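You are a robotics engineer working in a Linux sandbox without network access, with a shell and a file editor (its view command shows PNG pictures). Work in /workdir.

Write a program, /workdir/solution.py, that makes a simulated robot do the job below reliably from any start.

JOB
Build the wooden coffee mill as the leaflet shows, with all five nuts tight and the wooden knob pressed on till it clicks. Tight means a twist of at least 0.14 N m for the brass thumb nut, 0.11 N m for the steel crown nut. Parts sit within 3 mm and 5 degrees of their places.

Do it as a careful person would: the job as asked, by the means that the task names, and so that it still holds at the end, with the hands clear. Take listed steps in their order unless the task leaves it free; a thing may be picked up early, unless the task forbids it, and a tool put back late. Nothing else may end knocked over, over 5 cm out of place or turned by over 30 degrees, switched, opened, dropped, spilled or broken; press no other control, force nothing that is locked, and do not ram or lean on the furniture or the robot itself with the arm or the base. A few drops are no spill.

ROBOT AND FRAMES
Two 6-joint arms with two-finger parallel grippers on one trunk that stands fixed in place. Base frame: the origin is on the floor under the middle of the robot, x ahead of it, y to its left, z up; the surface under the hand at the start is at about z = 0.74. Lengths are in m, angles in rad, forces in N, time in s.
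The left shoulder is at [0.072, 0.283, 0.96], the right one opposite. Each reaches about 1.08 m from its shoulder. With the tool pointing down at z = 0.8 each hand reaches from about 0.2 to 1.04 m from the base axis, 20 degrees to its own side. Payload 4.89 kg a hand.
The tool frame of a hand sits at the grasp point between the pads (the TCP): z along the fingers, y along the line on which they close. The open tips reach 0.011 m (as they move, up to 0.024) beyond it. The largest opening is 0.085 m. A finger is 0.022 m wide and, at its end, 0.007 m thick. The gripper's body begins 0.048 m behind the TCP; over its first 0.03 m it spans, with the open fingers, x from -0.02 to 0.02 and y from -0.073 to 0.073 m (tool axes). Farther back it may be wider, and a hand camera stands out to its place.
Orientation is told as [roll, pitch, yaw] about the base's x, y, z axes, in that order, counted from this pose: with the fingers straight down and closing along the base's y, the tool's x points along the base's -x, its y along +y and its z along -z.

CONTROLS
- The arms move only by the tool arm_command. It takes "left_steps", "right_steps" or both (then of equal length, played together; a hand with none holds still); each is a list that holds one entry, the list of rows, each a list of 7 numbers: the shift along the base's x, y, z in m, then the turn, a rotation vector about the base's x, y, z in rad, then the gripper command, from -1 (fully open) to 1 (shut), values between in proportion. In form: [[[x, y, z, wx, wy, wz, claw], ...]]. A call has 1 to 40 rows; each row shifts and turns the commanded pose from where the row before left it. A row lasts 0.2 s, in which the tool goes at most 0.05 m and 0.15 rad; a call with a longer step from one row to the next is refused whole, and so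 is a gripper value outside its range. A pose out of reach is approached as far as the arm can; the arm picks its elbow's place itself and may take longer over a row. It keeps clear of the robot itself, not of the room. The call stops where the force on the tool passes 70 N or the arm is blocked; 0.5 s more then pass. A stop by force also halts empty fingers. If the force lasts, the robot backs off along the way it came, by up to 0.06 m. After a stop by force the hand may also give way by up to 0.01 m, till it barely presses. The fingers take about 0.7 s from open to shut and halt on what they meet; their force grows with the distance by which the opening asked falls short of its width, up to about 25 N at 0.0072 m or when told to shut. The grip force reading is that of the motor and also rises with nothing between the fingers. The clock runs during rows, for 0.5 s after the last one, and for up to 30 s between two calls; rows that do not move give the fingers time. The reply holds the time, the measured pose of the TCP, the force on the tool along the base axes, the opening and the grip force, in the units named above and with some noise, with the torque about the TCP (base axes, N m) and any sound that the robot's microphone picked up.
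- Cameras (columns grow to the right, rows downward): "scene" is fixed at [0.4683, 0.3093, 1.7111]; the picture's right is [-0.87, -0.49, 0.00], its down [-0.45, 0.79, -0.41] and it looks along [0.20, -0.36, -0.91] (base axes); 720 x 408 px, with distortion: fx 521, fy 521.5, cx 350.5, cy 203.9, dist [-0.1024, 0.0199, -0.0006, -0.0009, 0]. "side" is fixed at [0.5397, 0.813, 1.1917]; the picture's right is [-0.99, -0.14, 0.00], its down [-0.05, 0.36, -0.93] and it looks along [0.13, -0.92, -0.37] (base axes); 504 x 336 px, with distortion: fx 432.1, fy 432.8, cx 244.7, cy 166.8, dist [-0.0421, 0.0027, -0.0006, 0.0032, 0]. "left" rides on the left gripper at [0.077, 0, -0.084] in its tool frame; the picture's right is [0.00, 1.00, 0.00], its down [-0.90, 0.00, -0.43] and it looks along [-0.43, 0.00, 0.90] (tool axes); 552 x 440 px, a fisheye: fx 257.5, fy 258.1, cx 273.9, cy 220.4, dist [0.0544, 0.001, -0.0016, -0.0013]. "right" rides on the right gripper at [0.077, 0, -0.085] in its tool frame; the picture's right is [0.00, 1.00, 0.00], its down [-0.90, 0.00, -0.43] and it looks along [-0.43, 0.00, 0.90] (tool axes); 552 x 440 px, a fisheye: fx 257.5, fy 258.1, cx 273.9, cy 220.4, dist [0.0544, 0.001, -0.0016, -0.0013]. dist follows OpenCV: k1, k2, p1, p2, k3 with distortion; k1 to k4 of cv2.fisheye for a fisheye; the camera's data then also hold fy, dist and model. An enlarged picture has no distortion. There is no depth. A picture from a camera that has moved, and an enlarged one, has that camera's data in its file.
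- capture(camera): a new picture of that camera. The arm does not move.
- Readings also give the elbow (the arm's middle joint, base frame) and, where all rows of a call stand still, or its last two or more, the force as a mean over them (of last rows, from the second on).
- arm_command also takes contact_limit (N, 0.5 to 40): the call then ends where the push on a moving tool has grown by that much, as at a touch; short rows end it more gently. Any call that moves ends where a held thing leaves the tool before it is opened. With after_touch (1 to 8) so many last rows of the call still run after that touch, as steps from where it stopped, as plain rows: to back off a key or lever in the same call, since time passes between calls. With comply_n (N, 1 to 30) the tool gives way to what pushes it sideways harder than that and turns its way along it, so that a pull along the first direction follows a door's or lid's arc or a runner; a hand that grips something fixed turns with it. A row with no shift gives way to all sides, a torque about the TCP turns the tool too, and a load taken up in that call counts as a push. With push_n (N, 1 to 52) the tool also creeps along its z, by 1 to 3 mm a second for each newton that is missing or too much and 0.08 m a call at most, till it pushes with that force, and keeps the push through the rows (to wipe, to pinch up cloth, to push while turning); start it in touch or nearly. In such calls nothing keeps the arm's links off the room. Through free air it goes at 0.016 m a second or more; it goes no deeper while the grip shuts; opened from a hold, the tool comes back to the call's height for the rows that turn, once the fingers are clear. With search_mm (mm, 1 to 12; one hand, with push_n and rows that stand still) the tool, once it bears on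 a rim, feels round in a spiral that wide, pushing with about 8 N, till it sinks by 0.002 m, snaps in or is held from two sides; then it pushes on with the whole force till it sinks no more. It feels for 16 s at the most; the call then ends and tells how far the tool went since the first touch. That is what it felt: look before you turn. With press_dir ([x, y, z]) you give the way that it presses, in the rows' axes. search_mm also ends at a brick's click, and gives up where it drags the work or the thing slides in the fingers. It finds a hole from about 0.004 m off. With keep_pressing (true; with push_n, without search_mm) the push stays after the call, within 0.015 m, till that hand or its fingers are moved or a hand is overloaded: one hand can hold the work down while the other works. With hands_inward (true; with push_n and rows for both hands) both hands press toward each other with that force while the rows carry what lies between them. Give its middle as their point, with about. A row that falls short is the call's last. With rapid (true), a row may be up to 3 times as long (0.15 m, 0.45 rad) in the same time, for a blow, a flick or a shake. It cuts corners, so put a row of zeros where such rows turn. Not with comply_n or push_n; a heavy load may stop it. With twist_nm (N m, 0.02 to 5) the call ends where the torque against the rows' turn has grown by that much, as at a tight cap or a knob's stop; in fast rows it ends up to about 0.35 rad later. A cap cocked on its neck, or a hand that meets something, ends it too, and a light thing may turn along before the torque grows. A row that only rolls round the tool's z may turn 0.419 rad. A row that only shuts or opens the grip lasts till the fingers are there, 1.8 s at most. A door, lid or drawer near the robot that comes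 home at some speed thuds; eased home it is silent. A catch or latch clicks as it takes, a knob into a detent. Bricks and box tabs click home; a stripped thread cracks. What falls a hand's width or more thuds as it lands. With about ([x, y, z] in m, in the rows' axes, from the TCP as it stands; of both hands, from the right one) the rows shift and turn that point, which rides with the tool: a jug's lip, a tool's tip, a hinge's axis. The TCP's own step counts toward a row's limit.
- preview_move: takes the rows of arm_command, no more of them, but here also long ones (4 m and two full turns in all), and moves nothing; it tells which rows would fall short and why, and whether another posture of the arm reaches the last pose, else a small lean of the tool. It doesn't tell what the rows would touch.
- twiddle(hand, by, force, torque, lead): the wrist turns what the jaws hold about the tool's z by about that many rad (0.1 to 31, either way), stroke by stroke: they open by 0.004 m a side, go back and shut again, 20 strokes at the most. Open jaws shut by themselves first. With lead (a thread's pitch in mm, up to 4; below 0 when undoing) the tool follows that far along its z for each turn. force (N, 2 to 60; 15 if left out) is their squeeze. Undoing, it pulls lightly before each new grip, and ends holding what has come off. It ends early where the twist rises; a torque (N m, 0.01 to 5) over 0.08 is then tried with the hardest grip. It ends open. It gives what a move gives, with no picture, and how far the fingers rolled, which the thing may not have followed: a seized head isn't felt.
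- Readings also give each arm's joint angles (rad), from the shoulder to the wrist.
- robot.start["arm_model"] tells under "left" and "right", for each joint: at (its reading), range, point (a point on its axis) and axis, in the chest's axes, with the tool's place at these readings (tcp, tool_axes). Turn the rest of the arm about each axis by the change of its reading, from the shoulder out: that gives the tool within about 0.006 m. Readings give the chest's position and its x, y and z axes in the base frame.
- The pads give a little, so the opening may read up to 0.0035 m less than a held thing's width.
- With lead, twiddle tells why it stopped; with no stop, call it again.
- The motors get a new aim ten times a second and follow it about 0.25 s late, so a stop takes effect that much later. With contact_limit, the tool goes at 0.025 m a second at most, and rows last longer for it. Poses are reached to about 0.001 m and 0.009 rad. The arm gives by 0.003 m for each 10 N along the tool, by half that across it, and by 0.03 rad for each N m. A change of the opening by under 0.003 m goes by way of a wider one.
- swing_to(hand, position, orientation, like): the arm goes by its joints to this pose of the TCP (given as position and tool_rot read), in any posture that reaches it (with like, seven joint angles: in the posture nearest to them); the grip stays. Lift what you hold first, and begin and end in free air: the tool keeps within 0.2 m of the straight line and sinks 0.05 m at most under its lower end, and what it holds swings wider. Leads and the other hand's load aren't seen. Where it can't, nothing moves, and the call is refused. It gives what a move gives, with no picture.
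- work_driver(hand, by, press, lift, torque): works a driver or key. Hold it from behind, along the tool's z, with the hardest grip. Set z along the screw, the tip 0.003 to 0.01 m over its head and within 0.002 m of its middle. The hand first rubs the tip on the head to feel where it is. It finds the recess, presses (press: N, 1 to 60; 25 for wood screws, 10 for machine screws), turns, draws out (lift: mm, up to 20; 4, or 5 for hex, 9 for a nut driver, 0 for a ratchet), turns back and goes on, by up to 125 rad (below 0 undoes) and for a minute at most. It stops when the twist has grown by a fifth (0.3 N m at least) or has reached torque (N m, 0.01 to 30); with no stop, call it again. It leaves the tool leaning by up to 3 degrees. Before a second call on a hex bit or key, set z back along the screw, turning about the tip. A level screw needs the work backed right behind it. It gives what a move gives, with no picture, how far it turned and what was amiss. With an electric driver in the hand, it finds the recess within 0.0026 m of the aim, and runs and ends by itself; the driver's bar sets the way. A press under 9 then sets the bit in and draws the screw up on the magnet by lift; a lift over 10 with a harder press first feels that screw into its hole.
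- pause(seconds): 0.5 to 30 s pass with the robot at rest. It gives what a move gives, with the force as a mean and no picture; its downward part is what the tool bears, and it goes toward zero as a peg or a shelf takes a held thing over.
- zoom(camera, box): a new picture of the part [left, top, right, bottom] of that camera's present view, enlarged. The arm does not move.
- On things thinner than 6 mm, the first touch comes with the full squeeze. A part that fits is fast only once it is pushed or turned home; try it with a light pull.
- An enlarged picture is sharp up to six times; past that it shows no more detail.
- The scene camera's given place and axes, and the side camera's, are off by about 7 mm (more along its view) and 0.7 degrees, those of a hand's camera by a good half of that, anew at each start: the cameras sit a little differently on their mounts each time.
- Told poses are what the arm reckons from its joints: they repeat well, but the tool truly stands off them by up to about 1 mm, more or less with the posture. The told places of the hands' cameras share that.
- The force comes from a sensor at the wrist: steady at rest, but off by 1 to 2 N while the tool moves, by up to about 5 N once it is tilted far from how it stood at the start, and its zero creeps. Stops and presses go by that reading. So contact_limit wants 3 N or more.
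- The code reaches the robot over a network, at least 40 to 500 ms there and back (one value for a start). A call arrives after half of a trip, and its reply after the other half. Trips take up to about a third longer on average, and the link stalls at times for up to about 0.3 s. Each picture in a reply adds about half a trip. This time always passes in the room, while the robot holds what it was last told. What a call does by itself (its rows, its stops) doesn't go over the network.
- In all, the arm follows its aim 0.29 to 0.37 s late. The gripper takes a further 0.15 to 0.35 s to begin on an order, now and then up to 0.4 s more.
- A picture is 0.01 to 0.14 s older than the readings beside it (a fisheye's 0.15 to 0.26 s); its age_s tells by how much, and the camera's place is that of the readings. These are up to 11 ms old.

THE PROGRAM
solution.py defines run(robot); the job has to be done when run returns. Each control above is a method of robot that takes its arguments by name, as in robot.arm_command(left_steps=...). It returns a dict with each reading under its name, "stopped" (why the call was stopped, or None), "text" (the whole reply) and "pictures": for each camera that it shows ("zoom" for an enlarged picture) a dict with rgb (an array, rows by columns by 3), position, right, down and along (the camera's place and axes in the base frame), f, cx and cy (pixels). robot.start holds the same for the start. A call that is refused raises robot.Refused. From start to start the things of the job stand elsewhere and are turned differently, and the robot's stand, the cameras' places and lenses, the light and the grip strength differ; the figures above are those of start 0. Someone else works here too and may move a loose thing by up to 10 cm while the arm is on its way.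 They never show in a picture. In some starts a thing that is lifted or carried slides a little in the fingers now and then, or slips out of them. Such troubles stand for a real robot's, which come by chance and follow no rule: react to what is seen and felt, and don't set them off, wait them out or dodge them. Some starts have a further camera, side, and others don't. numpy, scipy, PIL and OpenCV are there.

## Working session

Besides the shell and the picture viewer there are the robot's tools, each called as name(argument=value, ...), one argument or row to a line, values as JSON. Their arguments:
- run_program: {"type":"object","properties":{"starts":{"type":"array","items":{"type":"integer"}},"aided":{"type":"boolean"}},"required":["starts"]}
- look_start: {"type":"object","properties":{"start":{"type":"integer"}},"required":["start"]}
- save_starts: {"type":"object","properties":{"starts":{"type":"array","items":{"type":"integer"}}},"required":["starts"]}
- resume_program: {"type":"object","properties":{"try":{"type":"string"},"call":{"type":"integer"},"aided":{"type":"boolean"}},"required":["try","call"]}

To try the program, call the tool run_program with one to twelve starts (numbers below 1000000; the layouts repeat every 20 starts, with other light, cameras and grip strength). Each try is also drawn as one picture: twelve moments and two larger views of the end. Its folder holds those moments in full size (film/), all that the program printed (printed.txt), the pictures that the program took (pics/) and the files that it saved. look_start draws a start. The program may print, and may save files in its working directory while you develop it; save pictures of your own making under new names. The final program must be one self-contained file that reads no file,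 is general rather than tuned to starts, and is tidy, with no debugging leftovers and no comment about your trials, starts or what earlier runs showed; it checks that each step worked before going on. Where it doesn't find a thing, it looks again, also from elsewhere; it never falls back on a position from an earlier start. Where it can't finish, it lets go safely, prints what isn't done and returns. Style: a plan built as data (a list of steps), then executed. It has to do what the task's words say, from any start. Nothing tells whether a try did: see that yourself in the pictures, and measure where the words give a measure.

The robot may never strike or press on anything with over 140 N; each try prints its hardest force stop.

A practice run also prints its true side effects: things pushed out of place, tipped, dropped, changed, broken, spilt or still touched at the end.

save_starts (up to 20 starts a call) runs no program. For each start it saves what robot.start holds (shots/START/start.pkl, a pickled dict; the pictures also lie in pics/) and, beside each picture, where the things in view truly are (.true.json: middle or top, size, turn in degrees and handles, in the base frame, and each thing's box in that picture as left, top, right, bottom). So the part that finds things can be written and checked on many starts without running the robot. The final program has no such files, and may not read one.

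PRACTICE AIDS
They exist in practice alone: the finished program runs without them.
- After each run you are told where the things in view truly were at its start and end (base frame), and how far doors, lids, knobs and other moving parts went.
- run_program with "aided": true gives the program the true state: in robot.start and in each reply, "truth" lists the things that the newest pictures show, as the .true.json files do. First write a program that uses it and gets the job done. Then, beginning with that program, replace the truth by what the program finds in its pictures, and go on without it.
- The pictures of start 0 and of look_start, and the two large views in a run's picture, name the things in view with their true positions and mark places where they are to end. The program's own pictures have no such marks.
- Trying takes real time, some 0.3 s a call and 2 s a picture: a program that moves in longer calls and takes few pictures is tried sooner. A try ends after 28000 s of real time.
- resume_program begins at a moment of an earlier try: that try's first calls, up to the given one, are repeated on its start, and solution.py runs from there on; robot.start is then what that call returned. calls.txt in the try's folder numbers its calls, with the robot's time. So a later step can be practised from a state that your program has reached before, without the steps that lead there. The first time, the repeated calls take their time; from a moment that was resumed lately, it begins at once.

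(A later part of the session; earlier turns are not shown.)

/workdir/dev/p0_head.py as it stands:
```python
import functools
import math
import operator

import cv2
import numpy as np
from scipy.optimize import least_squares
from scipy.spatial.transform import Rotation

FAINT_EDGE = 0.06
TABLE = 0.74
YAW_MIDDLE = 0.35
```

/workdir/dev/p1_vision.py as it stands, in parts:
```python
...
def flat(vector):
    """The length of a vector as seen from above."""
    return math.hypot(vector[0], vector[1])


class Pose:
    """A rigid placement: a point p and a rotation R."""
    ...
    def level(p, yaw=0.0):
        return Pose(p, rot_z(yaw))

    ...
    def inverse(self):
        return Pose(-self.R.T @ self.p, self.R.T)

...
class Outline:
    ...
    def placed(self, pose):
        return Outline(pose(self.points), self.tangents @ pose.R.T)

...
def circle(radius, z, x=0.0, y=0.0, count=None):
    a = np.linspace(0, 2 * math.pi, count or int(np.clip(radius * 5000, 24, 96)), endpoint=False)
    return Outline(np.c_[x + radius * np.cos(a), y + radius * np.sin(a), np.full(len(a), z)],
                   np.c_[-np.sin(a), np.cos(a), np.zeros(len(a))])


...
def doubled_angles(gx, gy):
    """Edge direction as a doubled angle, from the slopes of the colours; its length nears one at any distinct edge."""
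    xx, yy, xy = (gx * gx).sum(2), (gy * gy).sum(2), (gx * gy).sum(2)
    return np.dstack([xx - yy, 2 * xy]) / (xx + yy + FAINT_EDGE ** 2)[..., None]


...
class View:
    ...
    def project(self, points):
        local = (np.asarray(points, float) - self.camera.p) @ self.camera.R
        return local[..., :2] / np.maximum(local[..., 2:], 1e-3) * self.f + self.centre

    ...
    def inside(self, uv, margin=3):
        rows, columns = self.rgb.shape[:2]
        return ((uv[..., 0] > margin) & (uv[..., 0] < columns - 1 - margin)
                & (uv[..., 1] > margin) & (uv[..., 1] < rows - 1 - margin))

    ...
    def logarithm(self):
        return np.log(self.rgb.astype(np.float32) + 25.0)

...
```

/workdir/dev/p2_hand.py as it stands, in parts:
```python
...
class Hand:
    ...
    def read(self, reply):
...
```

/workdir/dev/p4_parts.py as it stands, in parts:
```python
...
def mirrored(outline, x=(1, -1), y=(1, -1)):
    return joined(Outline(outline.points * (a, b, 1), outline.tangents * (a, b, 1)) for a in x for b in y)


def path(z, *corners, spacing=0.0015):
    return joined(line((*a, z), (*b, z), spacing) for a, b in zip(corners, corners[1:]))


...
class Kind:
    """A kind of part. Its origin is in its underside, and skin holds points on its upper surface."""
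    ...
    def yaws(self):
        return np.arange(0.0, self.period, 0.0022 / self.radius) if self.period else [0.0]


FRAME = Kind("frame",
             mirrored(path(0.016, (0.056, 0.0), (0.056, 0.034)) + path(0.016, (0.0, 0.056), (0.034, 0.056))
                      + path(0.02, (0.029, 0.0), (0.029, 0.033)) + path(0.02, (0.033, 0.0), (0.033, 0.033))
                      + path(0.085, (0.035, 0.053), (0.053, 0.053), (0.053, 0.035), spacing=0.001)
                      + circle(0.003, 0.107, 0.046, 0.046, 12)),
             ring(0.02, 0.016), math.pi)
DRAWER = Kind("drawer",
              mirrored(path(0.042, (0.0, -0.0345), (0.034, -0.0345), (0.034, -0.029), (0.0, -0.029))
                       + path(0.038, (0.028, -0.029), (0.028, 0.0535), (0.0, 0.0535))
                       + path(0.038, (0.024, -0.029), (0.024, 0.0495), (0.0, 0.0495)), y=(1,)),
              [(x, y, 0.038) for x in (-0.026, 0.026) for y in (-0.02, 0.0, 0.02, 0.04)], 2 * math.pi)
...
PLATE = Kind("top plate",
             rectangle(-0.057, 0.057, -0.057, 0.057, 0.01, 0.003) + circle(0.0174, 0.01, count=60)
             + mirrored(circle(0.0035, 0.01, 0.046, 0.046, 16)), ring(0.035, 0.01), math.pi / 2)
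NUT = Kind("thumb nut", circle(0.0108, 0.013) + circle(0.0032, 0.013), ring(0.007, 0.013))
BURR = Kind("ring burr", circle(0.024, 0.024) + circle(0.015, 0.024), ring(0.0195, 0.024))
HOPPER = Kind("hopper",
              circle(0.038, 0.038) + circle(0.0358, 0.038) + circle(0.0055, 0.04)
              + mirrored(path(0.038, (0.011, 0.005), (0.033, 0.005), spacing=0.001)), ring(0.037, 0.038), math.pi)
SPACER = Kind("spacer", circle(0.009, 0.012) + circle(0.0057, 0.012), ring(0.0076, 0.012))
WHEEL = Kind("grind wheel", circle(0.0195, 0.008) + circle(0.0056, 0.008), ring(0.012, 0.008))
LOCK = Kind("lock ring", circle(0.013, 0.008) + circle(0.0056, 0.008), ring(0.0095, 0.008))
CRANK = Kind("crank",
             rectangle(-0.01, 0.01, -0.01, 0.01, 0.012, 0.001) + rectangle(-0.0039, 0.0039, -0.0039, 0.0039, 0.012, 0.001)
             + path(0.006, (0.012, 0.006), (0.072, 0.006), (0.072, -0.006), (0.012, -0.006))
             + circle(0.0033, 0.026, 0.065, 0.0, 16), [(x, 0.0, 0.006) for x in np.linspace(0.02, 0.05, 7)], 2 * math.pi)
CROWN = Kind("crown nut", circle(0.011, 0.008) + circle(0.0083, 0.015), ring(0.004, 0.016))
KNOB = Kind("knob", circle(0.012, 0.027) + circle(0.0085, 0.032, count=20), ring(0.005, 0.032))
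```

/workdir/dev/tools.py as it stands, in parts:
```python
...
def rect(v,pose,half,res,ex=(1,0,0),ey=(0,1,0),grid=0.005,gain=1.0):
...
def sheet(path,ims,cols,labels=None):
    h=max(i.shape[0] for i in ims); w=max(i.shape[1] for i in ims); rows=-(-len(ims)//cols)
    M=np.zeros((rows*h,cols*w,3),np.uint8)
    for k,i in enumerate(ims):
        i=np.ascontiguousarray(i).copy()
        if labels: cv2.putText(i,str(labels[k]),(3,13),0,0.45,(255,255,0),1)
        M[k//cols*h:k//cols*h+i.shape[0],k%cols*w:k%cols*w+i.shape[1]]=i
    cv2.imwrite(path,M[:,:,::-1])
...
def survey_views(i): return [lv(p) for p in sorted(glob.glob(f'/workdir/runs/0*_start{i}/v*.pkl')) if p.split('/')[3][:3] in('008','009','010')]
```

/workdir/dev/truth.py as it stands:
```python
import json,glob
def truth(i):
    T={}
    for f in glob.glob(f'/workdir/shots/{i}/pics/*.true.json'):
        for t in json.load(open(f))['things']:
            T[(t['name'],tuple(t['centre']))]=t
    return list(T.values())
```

View /workdir/my/m.png

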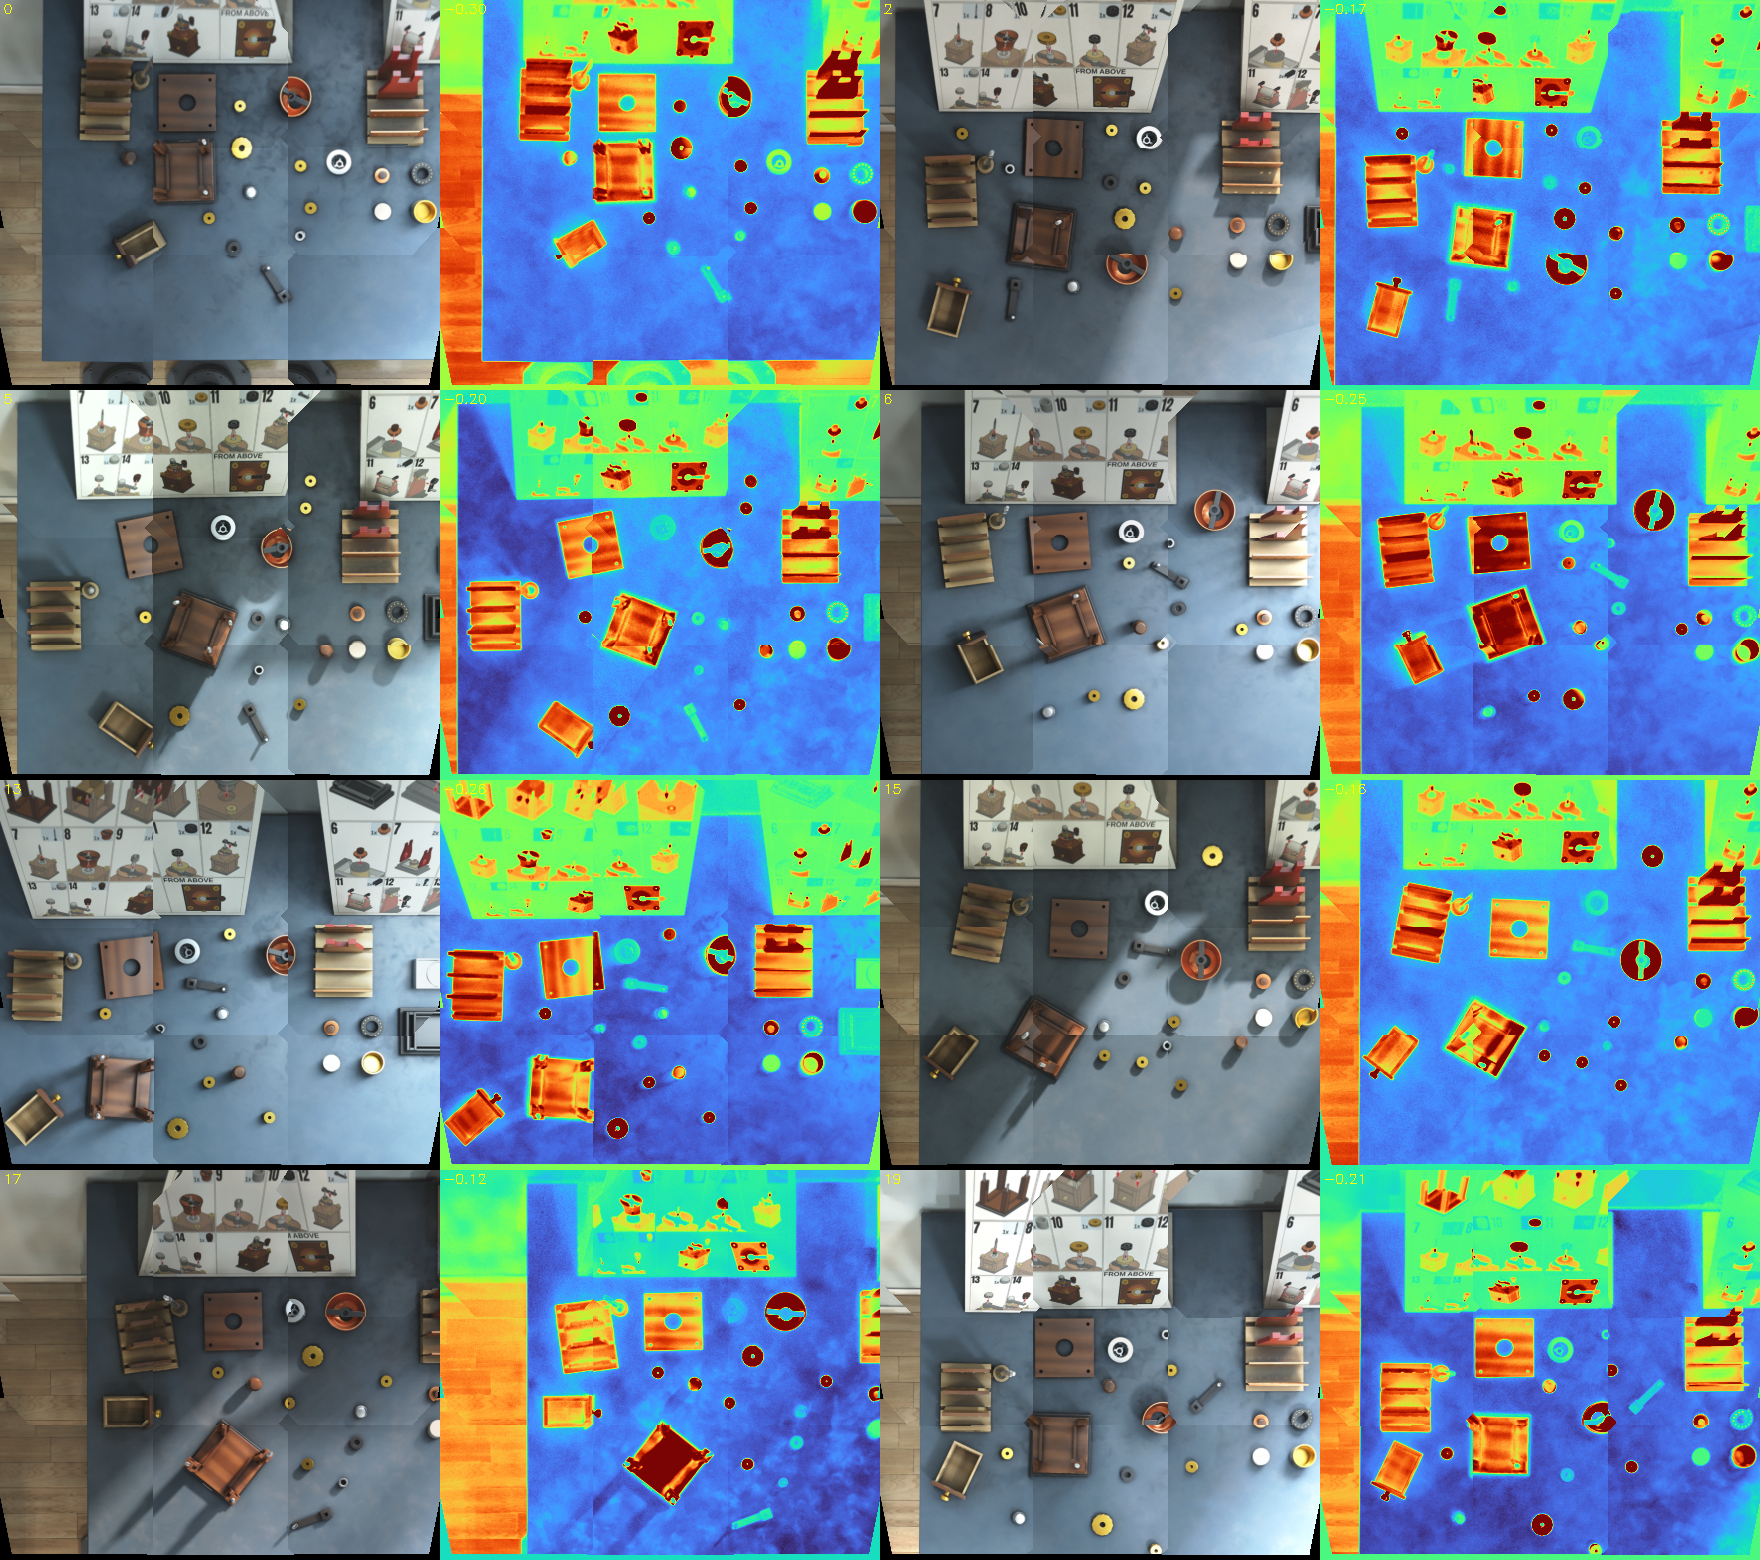

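```bash
cd /workdir; cat > dev/t.py <<'E'
exec(open('dev/tools.py').read())
ims=[];lab=[]
for i in range(20):
    T=truth(i); ps=[t for t in T if t['name'] in('mill wall panel','mill front rail')]
    if len(ps)<4: print(i,len(ps)); continue
    c=np.mean([t['centre'] for t in ps],0); yaw=math.radians(ps[0]['yaw'])
    P=Pose.level([c[0],c[1],0.756],yaw)
    sp=[t for t in T if t['name']=='burr spindle']
    print(i,[P.inverse()(t['centre'])[:2].round(4).tolist() for t in ps+sp],[t['yaw'] for t in ps+sp])
    vs=survey_views(i)
    cs=P([(a*.06,b*.07,0) for a in(-1,1) for b in (-1,1)])
    v=max(vs,key=lambda v:v.inside(v.project(cs)).sum()-np.linalg.norm(v.project(P.p)-276)/1000)
    if v.inside(v.project(cs)).all(): ims.append(rect(v,P,0.1,0.0004,grid=0.01,gain=1.5)); lab.append(f"{i} cam {P.inverse()(v.camera.p).round(2)}")
sheet('my/m.png',ims[:9],3,lab)
E
python3 dev/t.py
```

```text
0 [[0.0001, -0.018], [0.0004, 0.018], [-0.0002, 0.054], [-0.0003, -0.054], [0.0679, 0.0502]] [-91.0, -91.0, -91.0, -91.0, -91.0]
1 [[-0.0, -0.018], [0.0, 0.018], [0.0, 0.054], [-0.0, -0.054], [0.068, 0.05]] [-90.0, -90.0, -90.0, -90.0, -90.0]
2 [[-0.0004, -0.018], [0.0004, 0.018], [0.0003, 0.0541], [-0.0003, -0.0541], [0.0682, 0.0495]] [-87.0, -87.0, -87.0, -87.0, -87.0]
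3 [[-0.0004, -0.018], [0.0002, 0.0184], [0.0001, 0.0536], [0.0, -0.0541], [0.0683, 0.0501]] [-105.0, -105.0, -105.0, -105.0, -105.0]
4 [[0.0, -0.018], [0.0, 0.018], [0.0, 0.054], [0.0, -0.054], [0.068, 0.05]] [-90.0, -90.0, -90.0, -90.0, -90.0]
5 [[0.0002, -0.018], [-0.0002, 0.018], [0.0004, 0.054], [-0.0004, -0.054], [0.0684, 0.0498]] [-89.0, -89.0, -89.0, -89.0, -89.0]
6 [[0.0003, -0.0179], [-0.0003, 0.0184], [0.0, 0.0536], [-0.0001, -0.0541], [0.0681, 0.0503]] [-83.0, -83.0, -83.0, -83.0, -83.0]
7 [[-0.0002, -0.0181], [0.0002, 0.0181], [0.0005, 0.0542], [-0.0005, -0.0542], [0.0686, 0.0494]] [-75.0, -75.0, -75.0, -75.0, -75.0]
8 [[-0.0001, -0.0182], [0.0001, 0.0182], [-0.0004, 0.0536], [0.0004, -0.0536], [0.068, 0.0503]] [-99.0, -99.0, -99.0, -99.0, -99.0]
9 [[0.0004, -0.018], [-0.0004, 0.018], [-0.0001, 0.054], [0.0001, -0.054], [0.0678, 0.0497]] [-88.0, -88.0, -88.0, -88.0, -88.0]
10 [[-0.0006, -0.0184], [0.0005, 0.0179], [0.0005, 0.0542], [-0.0005, -0.0537], [0.0686, 0.0497]] [-82.0, -82.0, -82.0, -82.0, -82.0]
11 [[0.0003, -0.0175], [0.0001, 0.018], [-0.0001, 0.0536], [-0.0004, -0.0541], [0.0676, 0.0502]] [-100.0, -100.0, -100.0, -100.0, -100.0]
12 [[-0.0001, -0.0181], [0.0001, 0.0181], [0.0003, 0.0543], [-0.0003, -0.0543], [0.0682, 0.0494]] [-96.0, -96.0, -96.0, -96.0, -96.0]
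13 [[-0.0004, -0.018], [0.0004, 0.018], [0.0001, 0.054], [-0.0001, -0.054], [0.0683, 0.0504]] [-92.0, -92.0, -92.0, -92.0, -92.0]
14 [[0.0, -0.018], [-0.0, 0.018], [-0.0001, 0.0539], [0.0001, -0.0539], [0.0675, 0.05]] [-103.0, -103.0, -103.0, -103.0, -103.0]
15 [[0.0001, -0.0176], [0.0003, 0.0181], [-0.0005, 0.0536], [0.0001, -0.0542], [0.0673, 0.0505]] [-101.0, -101.0, -101.0, -101.0, -101.0]
16 [[0.0002, -0.0182], [-0.0002, 0.0182], [-0.0003, 0.0538], [0.0003, -0.0538], [0.0673, 0.0504]] [-100.0, -100.0, -100.0, -100.0, -100.0]
17 [[0.0, -0.0179], [0.0001, 0.0184], [-0.0, 0.0538], [-0.0001, -0.0543], [0.0682, 0.0503]] [-82.0, -82.0, -82.0, -82.0, -82.0]
18 [[0.0002, -0.0183], [0.0002, 0.0184], [-0.0005, 0.0539], [0.0001, -0.054], [0.0673, 0.0508]] [-101.0, -101.0, -101.0, -101.0, -101.0]
19 [[0.0, -0.018], [0.0, 0.018], [0.0, 0.054], [0.0, -0.054], [0.068, 0.05]] [-90.0, -90.0, -90.0, -90.0, -90.0]
```

View /workdir/my/m.png

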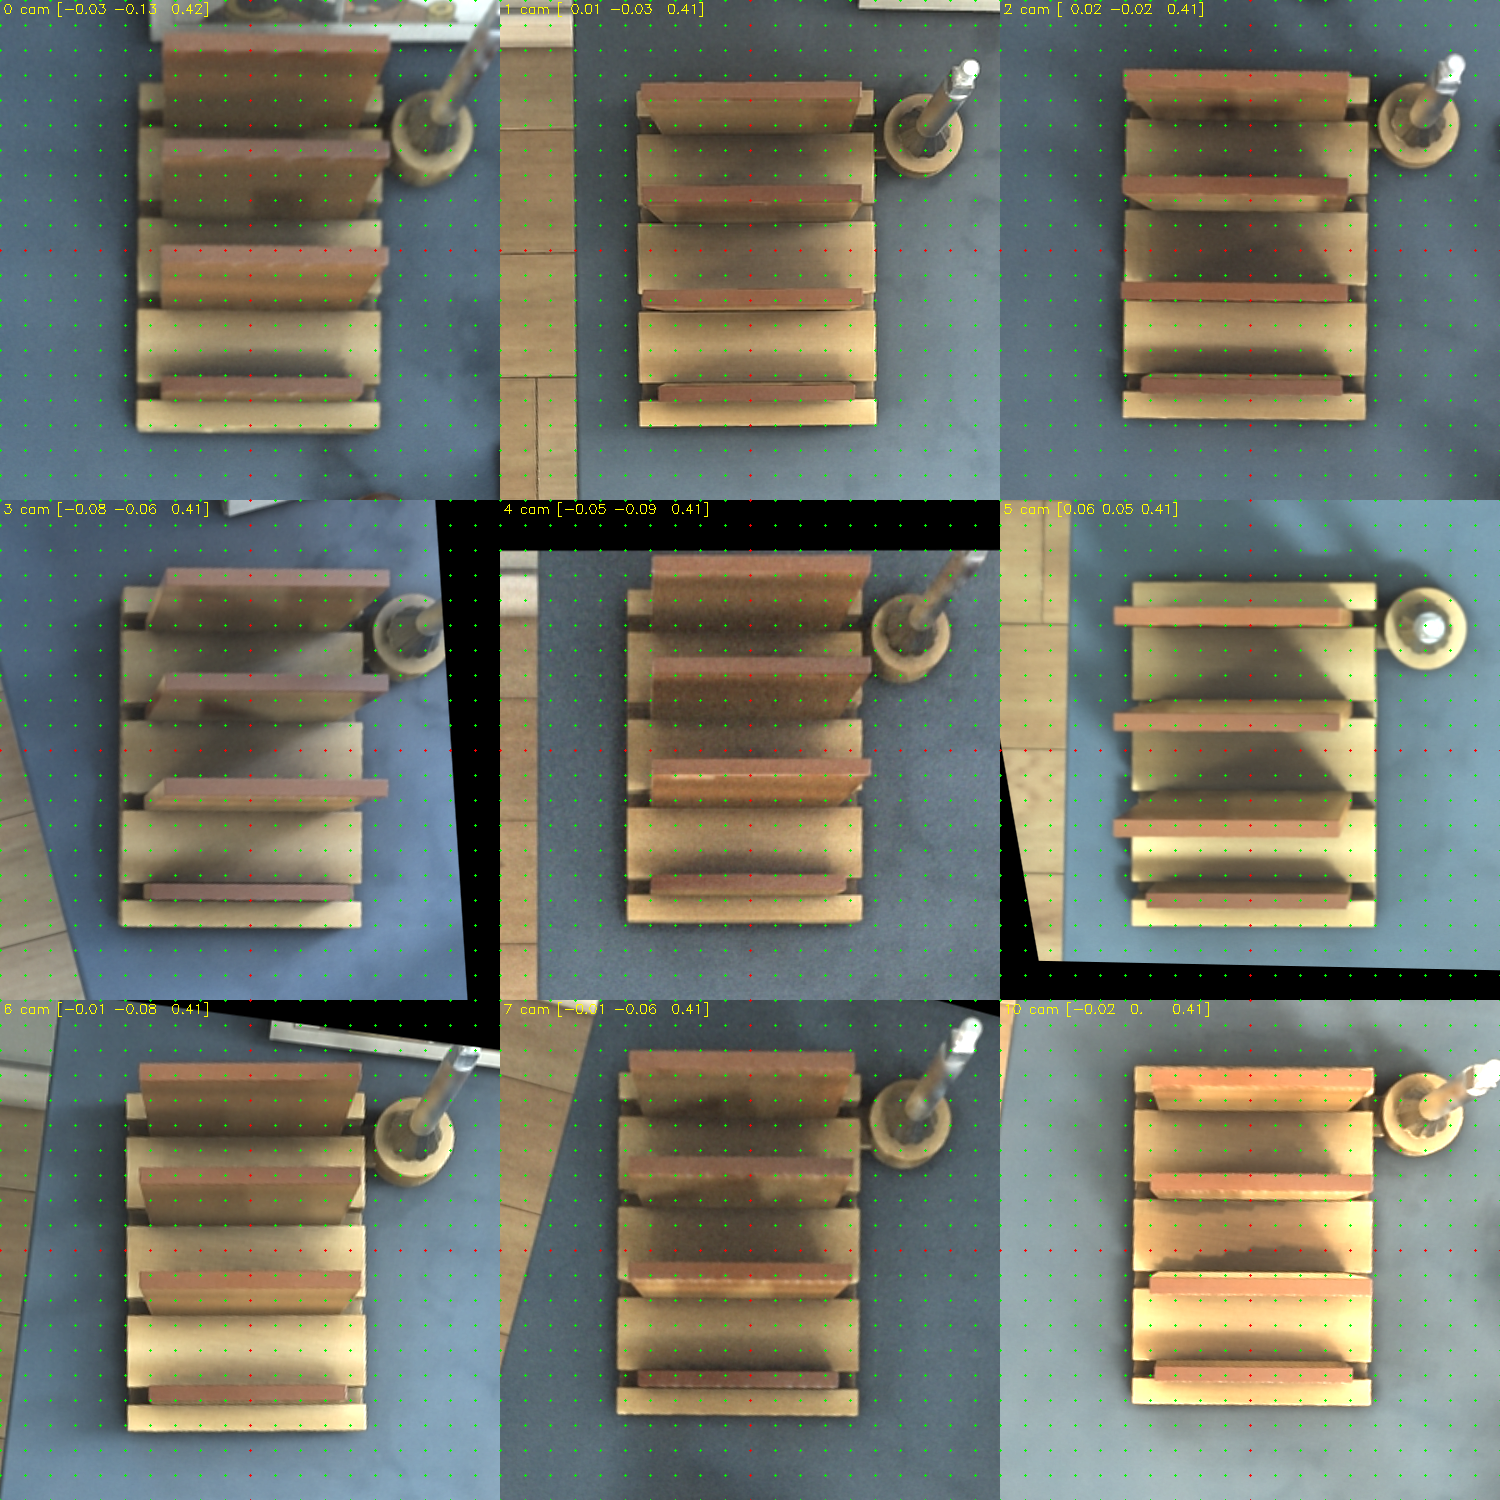

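```bash
cd /workdir; cat > dev/p3_search.py <<'E'


# ---------------------------------------------------------------- finding parts

def edge_map(views, corner, shape, step, z):
    """The views' edge directions, as complex doubled angles, on a level grid at height z."""
    field, cover = np.zeros((*shape, 2), np.float32), np.zeros(shape, np.float32)
    grid = np.array([[0.0, step, corner[0]], [step, 0.0, corner[1]], [0.0, 0.0, z]])
    for view in views:
        lens = np.array([[view.f, 0.0, view.centre[0]], [0.0, view.f, view.centre[1]], [0.0, 0.0, 1.0]])
        warp = lens @ view.camera.R.T @ (grid - np.outer(view.camera.p, (0, 0, 1)))
        rows, columns = view.rgb.shape[:2]
        seen = np.array([[4, 4, 1], [columns - 5, 4, 1], [columns - 5, rows - 5, 1], [4, rows - 5, 1]]) @ np.linalg.inv(warp).T
        seen = seen[:, :2] / seen[:, 2:]
        left, top = np.clip(seen.min(0), 0, shape[::-1]).astype(int)
        right, bottom = np.clip(seen.max(0), 0, shape[::-1]).astype(int)
        if right - left < 8 or bottom - top < 8:
            continue
        pixels = step * view.f / (view.camera.p[2] - z)
        image = cv2.GaussianBlur(view.logarithm(), (0, 0), max(0.6 * pixels, 0.8))
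        image = cv2.warpPerspective(image, warp @ [[1, 0, left], [0, 1, top], [0, 0, 1]], (right - left, bottom - top),
                                    flags=cv2.INTER_LINEAR | cv2.WARP_INVERSE_MAP, borderMode=cv2.BORDER_REPLICATE)
        inside = cv2.fillConvexPoly(np.zeros(image.shape[:2], np.float32), np.int32(seen - (left, top)), 1.0)
        slopes = [cv2.Sobel(image, cv2.CV_32F, *order) * 0.3 for order in ((0, 1), (1, 0))]
        field[top:bottom, left:right] += doubled_angles(*slopes) * inside[..., None]
        cover[top:bottom, left:right] += inside
    field -= 0.7 * cv2.GaussianBlur(field, (0, 0), 3.0)
    return (field[..., 0] + 1j * field[..., 1]) / np.maximum(cover, 1)


def search(views, outline, area, yaws=(0.0,), step=0.001, z=TABLE, count=8):
    """The poses within area (x0, x1, y0, y1) at which an upright outline best agrees with the views, best first."""
    half = math.ceil(np.hypot(*outline.points[:, :2].T).max() / step) + 1
    size = [round((area[k + 1] - area[k]) / step) + 1 for k in (0, 2)]
    shape = tuple(fft.next_fast_len(length + 2 * half) for length in size)
    corner = np.array([area[0], area[2]]) - half * step
    heights = np.round(outline.points[:, 2], 4)
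    spectra = {height: fft.fft2(edge_map(views, corner, shape, step, z + height)) for height in set(heights)}
    best, best_yaw = np.full(size, -1.0, np.float32), np.zeros(size)
    for yaw in yaws:
        turned = outline.placed(Pose.level((0, 0, 0), yaw))
        cells = np.rint(turned.points[:, :2] / step).astype(int) + half
        wanted = -(turned.tangents[:, 0] + 1j * turned.tangents[:, 1]) ** 2 / len(outline)
        product = 0.0
        for height, spectrum in spectra.items():
            kernel = np.zeros((2 * half + 1, 2 * half + 1), np.complex64)
            np.add.at(kernel, tuple(cells[heights == height].T), wanted[heights == height])
            product += spectrum * fft.fft(fft.fft(kernel, shape[0], 0), shape[1], 1).conj()
        score = fft.ifft2(product).real[:size[0], :size[1]]
        best_yaw[score > best] = yaw
        best = np.maximum(best, score)
    found = []
    for _ in range(count):
        i, j = np.unravel_index(best.argmax(), best.shape)
        if best[i, j] <= 0.05:
            break
        found.append((float(best[i, j]), Pose.level((area[0] + i * step, area[2] + j * step, z), best_yaw[i, j])))
        cv2.circle(best, (int(j), int(i)), max(half // 2, round(0.012 / step)), -1.0, -1)
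    return found
E
sed -i 's/^from scipy.optimize import least_squares/from scipy import fft\nfrom scipy.optimize import least_squares/' dev/p0_head.py
cat >> dev/p4_parts.py <<'E'
SLOTS = (-0.054, -0.018, 0.018, 0.054)
CUP = (0.068, 0.05)
RACK = Kind("rack",
            mirrored(path(0.016, (0.0, 0.068), (0.048, 0.068), (0.048, 0.058)) + path(0.016, (0.048, 0.05), (0.048, 0.022))
                     + path(0.016, (0.048, 0.014), (0.048, 0.0))) + circle(0.016, 0.022, *CUP),
            [(x, y, 0.016) for x in (-0.044, 0.044) for y in (-0.036, 0.0, 0.036)], 2 * math.pi)
E
cat > dev/t.py <<'E'
exec(open('dev/tools.py').read())
import time
AREA=(0.32,1.03,-0.47,0.35)
names={'frame':'mill frame','drawer':'grounds drawer','wall panel':'mill wall panel','front rail':'mill front rail','top plate':'mill top plate','thumb nut':'brass thumb nut','ring burr':'steel ring burr','hopper':'copper bean hopper','spacer':'steel spacer','grind wheel':'notched grind wheel','lock ring':'black lock ring','crank':'mill crank arm','rack':'burr spindle'}
out={}
for i in map(int,sys.argv[1:]):
    vs=survey_views(i); T=truth(i)
    for K in (FRAME,DRAWER,RACK,PLATE,NUT,BURR,HOPPER,SPACER,WHEEL,LOCK,CRANK,CROWN,KNOB):
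        t0=time.time()
        step=0.0015 if K.period else 0.001
        c=search(vs,K.outline,AREA,K.yaws(),step,count=12)
        s=''
        for sc,p in c:
            q=p([0.031,0,0]) if K is CRANK else p([*CUP,0]) if K is RACK else p.p
            hit=any(t['name']==names.get(K.name) and flat(q-t['centre'])<0.012 for t in T)
            s+=f" {'*' if hit else ' '}{sc:.2f}"
        out[i,K.name]=[(sc,p.p,p.yaw) for sc,p in c]
        print(i,f'{K.name:12s} {time.time()-t0:4.1f}s',s,flush=True)
pickle.dump(out,open(f'dev/cand{sys.argv[1]}.pkl','wb'))
E
python3 dev/t.py 0 1
```

```text
0 frame         1.0s  *0.34  0.30  0.24  0.23  0.22  0.22  0.21  0.21  0.20  0.20  0.19  0.19
0 drawer        0.9s  *0.37  0.32  0.31  0.31  0.30  0.30  0.29  0.28  0.28  0.28  0.27  0.27
0 rack          2.1s  *0.39  0.35  0.35  0.32  0.31  0.29  0.29  0.29  0.29  0.28  0.28  0.28
0 top plate     0.3s  *0.53  0.24  0.22  0.22  0.21  0.20  0.20  0.20  0.19  0.19  0.19  0.19
0 thumb nut     0.1s  *0.67  0.65 *0.63  0.42  0.37  0.37  0.36  0.36  0.36  0.34  0.31  0.30
0 ring burr     0.1s  *0.54  0.36  0.31  0.29  0.26  0.25  0.23  0.21  0.21  0.20  0.20  0.19
0 hopper        0.4s  *0.47  0.26  0.25  0.23  0.22  0.22  0.22  0.22  0.21  0.21  0.21  0.21
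0 spacer        0.1s   0.47  0.46  0.39  0.39  0.38 *0.38  0.37  0.37  0.37  0.36  0.36  0.35
0 grind wheel   0.1s  *0.53  0.34  0.33  0.32  0.30  0.29  0.28  0.27  0.27  0.26  0.25  0.24
0 lock ring     0.1s   0.47  0.45 *0.43  0.41  0.40  0.40  0.38  0.35  0.32  0.32  0.31  0.31
0 crank         1.4s   0.36  0.36 *0.34  0.33  0.33  0.32  0.31  0.31  0.30  0.30  0.30  0.30
0 crown nut     0.2s   0.48  0.46  0.42  0.38  0.36  0.35  0.35  0.35  0.35  0.33  0.31  0.31
0 knob          0.2s   0.53  0.48  0.47  0.43  0.42  0.37  0.37  0.36  0.34  0.33  0.31  0.30
1 frame         1.0s  *0.35  0.26  0.25  0.24  0.23  0.22  0.21  0.21  0.20  0.19  0.19  0.19
1 drawer        0.8s  *0.49  0.34  0.32  0.30  0.30  0.30  0.29  0.29  0.28  0.28  0.28  0.27
1 rack          1.8s  *0.50  0.33  0.32  0.30  0.28  0.27  0.27  0.27  0.27  0.27  0.26  0.26
1 top plate     0.3s  *0.53  0.31  0.29  0.24  0.23  0.22  0.22  0.20  0.20  0.20  0.19  0.19
1 thumb nut     0.1s  *0.70 *0.67  0.66  0.42  0.41  0.39  0.39  0.38  0.33  0.32  0.32  0.32
1 ring burr     0.1s  *0.55  0.34  0.30  0.28  0.25  0.24  0.22  0.22  0.21  0.21  0.20  0.19
1 hopper        0.3s  *0.58  0.25  0.24  0.24  0.24  0.23  0.23  0.23  0.22  0.22  0.22  0.22
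1 spacer        0.1s  *0.64  0.41  0.37  0.37  0.37  0.35  0.33  0.33 *0.33  0.33  0.33  0.32
1 grind wheel   0.1s  *0.50  0.32  0.31  0.30  0.28  0.27  0.26  0.26  0.26  0.25  0.25  0.24
1 lock ring     0.1s  *0.53  0.39  0.39  0.37  0.34  0.34  0.33  0.32  0.32  0.32  0.32  0.31
1 crank         1.3s  *0.44  0.41  0.39  0.36  0.36  0.34  0.33  0.33  0.31  0.31  0.30  0.30
1 crown nut     0.2s   0.44  0.40  0.38  0.37  0.37  0.37  0.36  0.36  0.35  0.34  0.34  0.32
1 knob          0.2s   0.47  0.42  0.40  0.39  0.37  0.36  0.34  0.34  0.33  0.31  0.30  0.30
```

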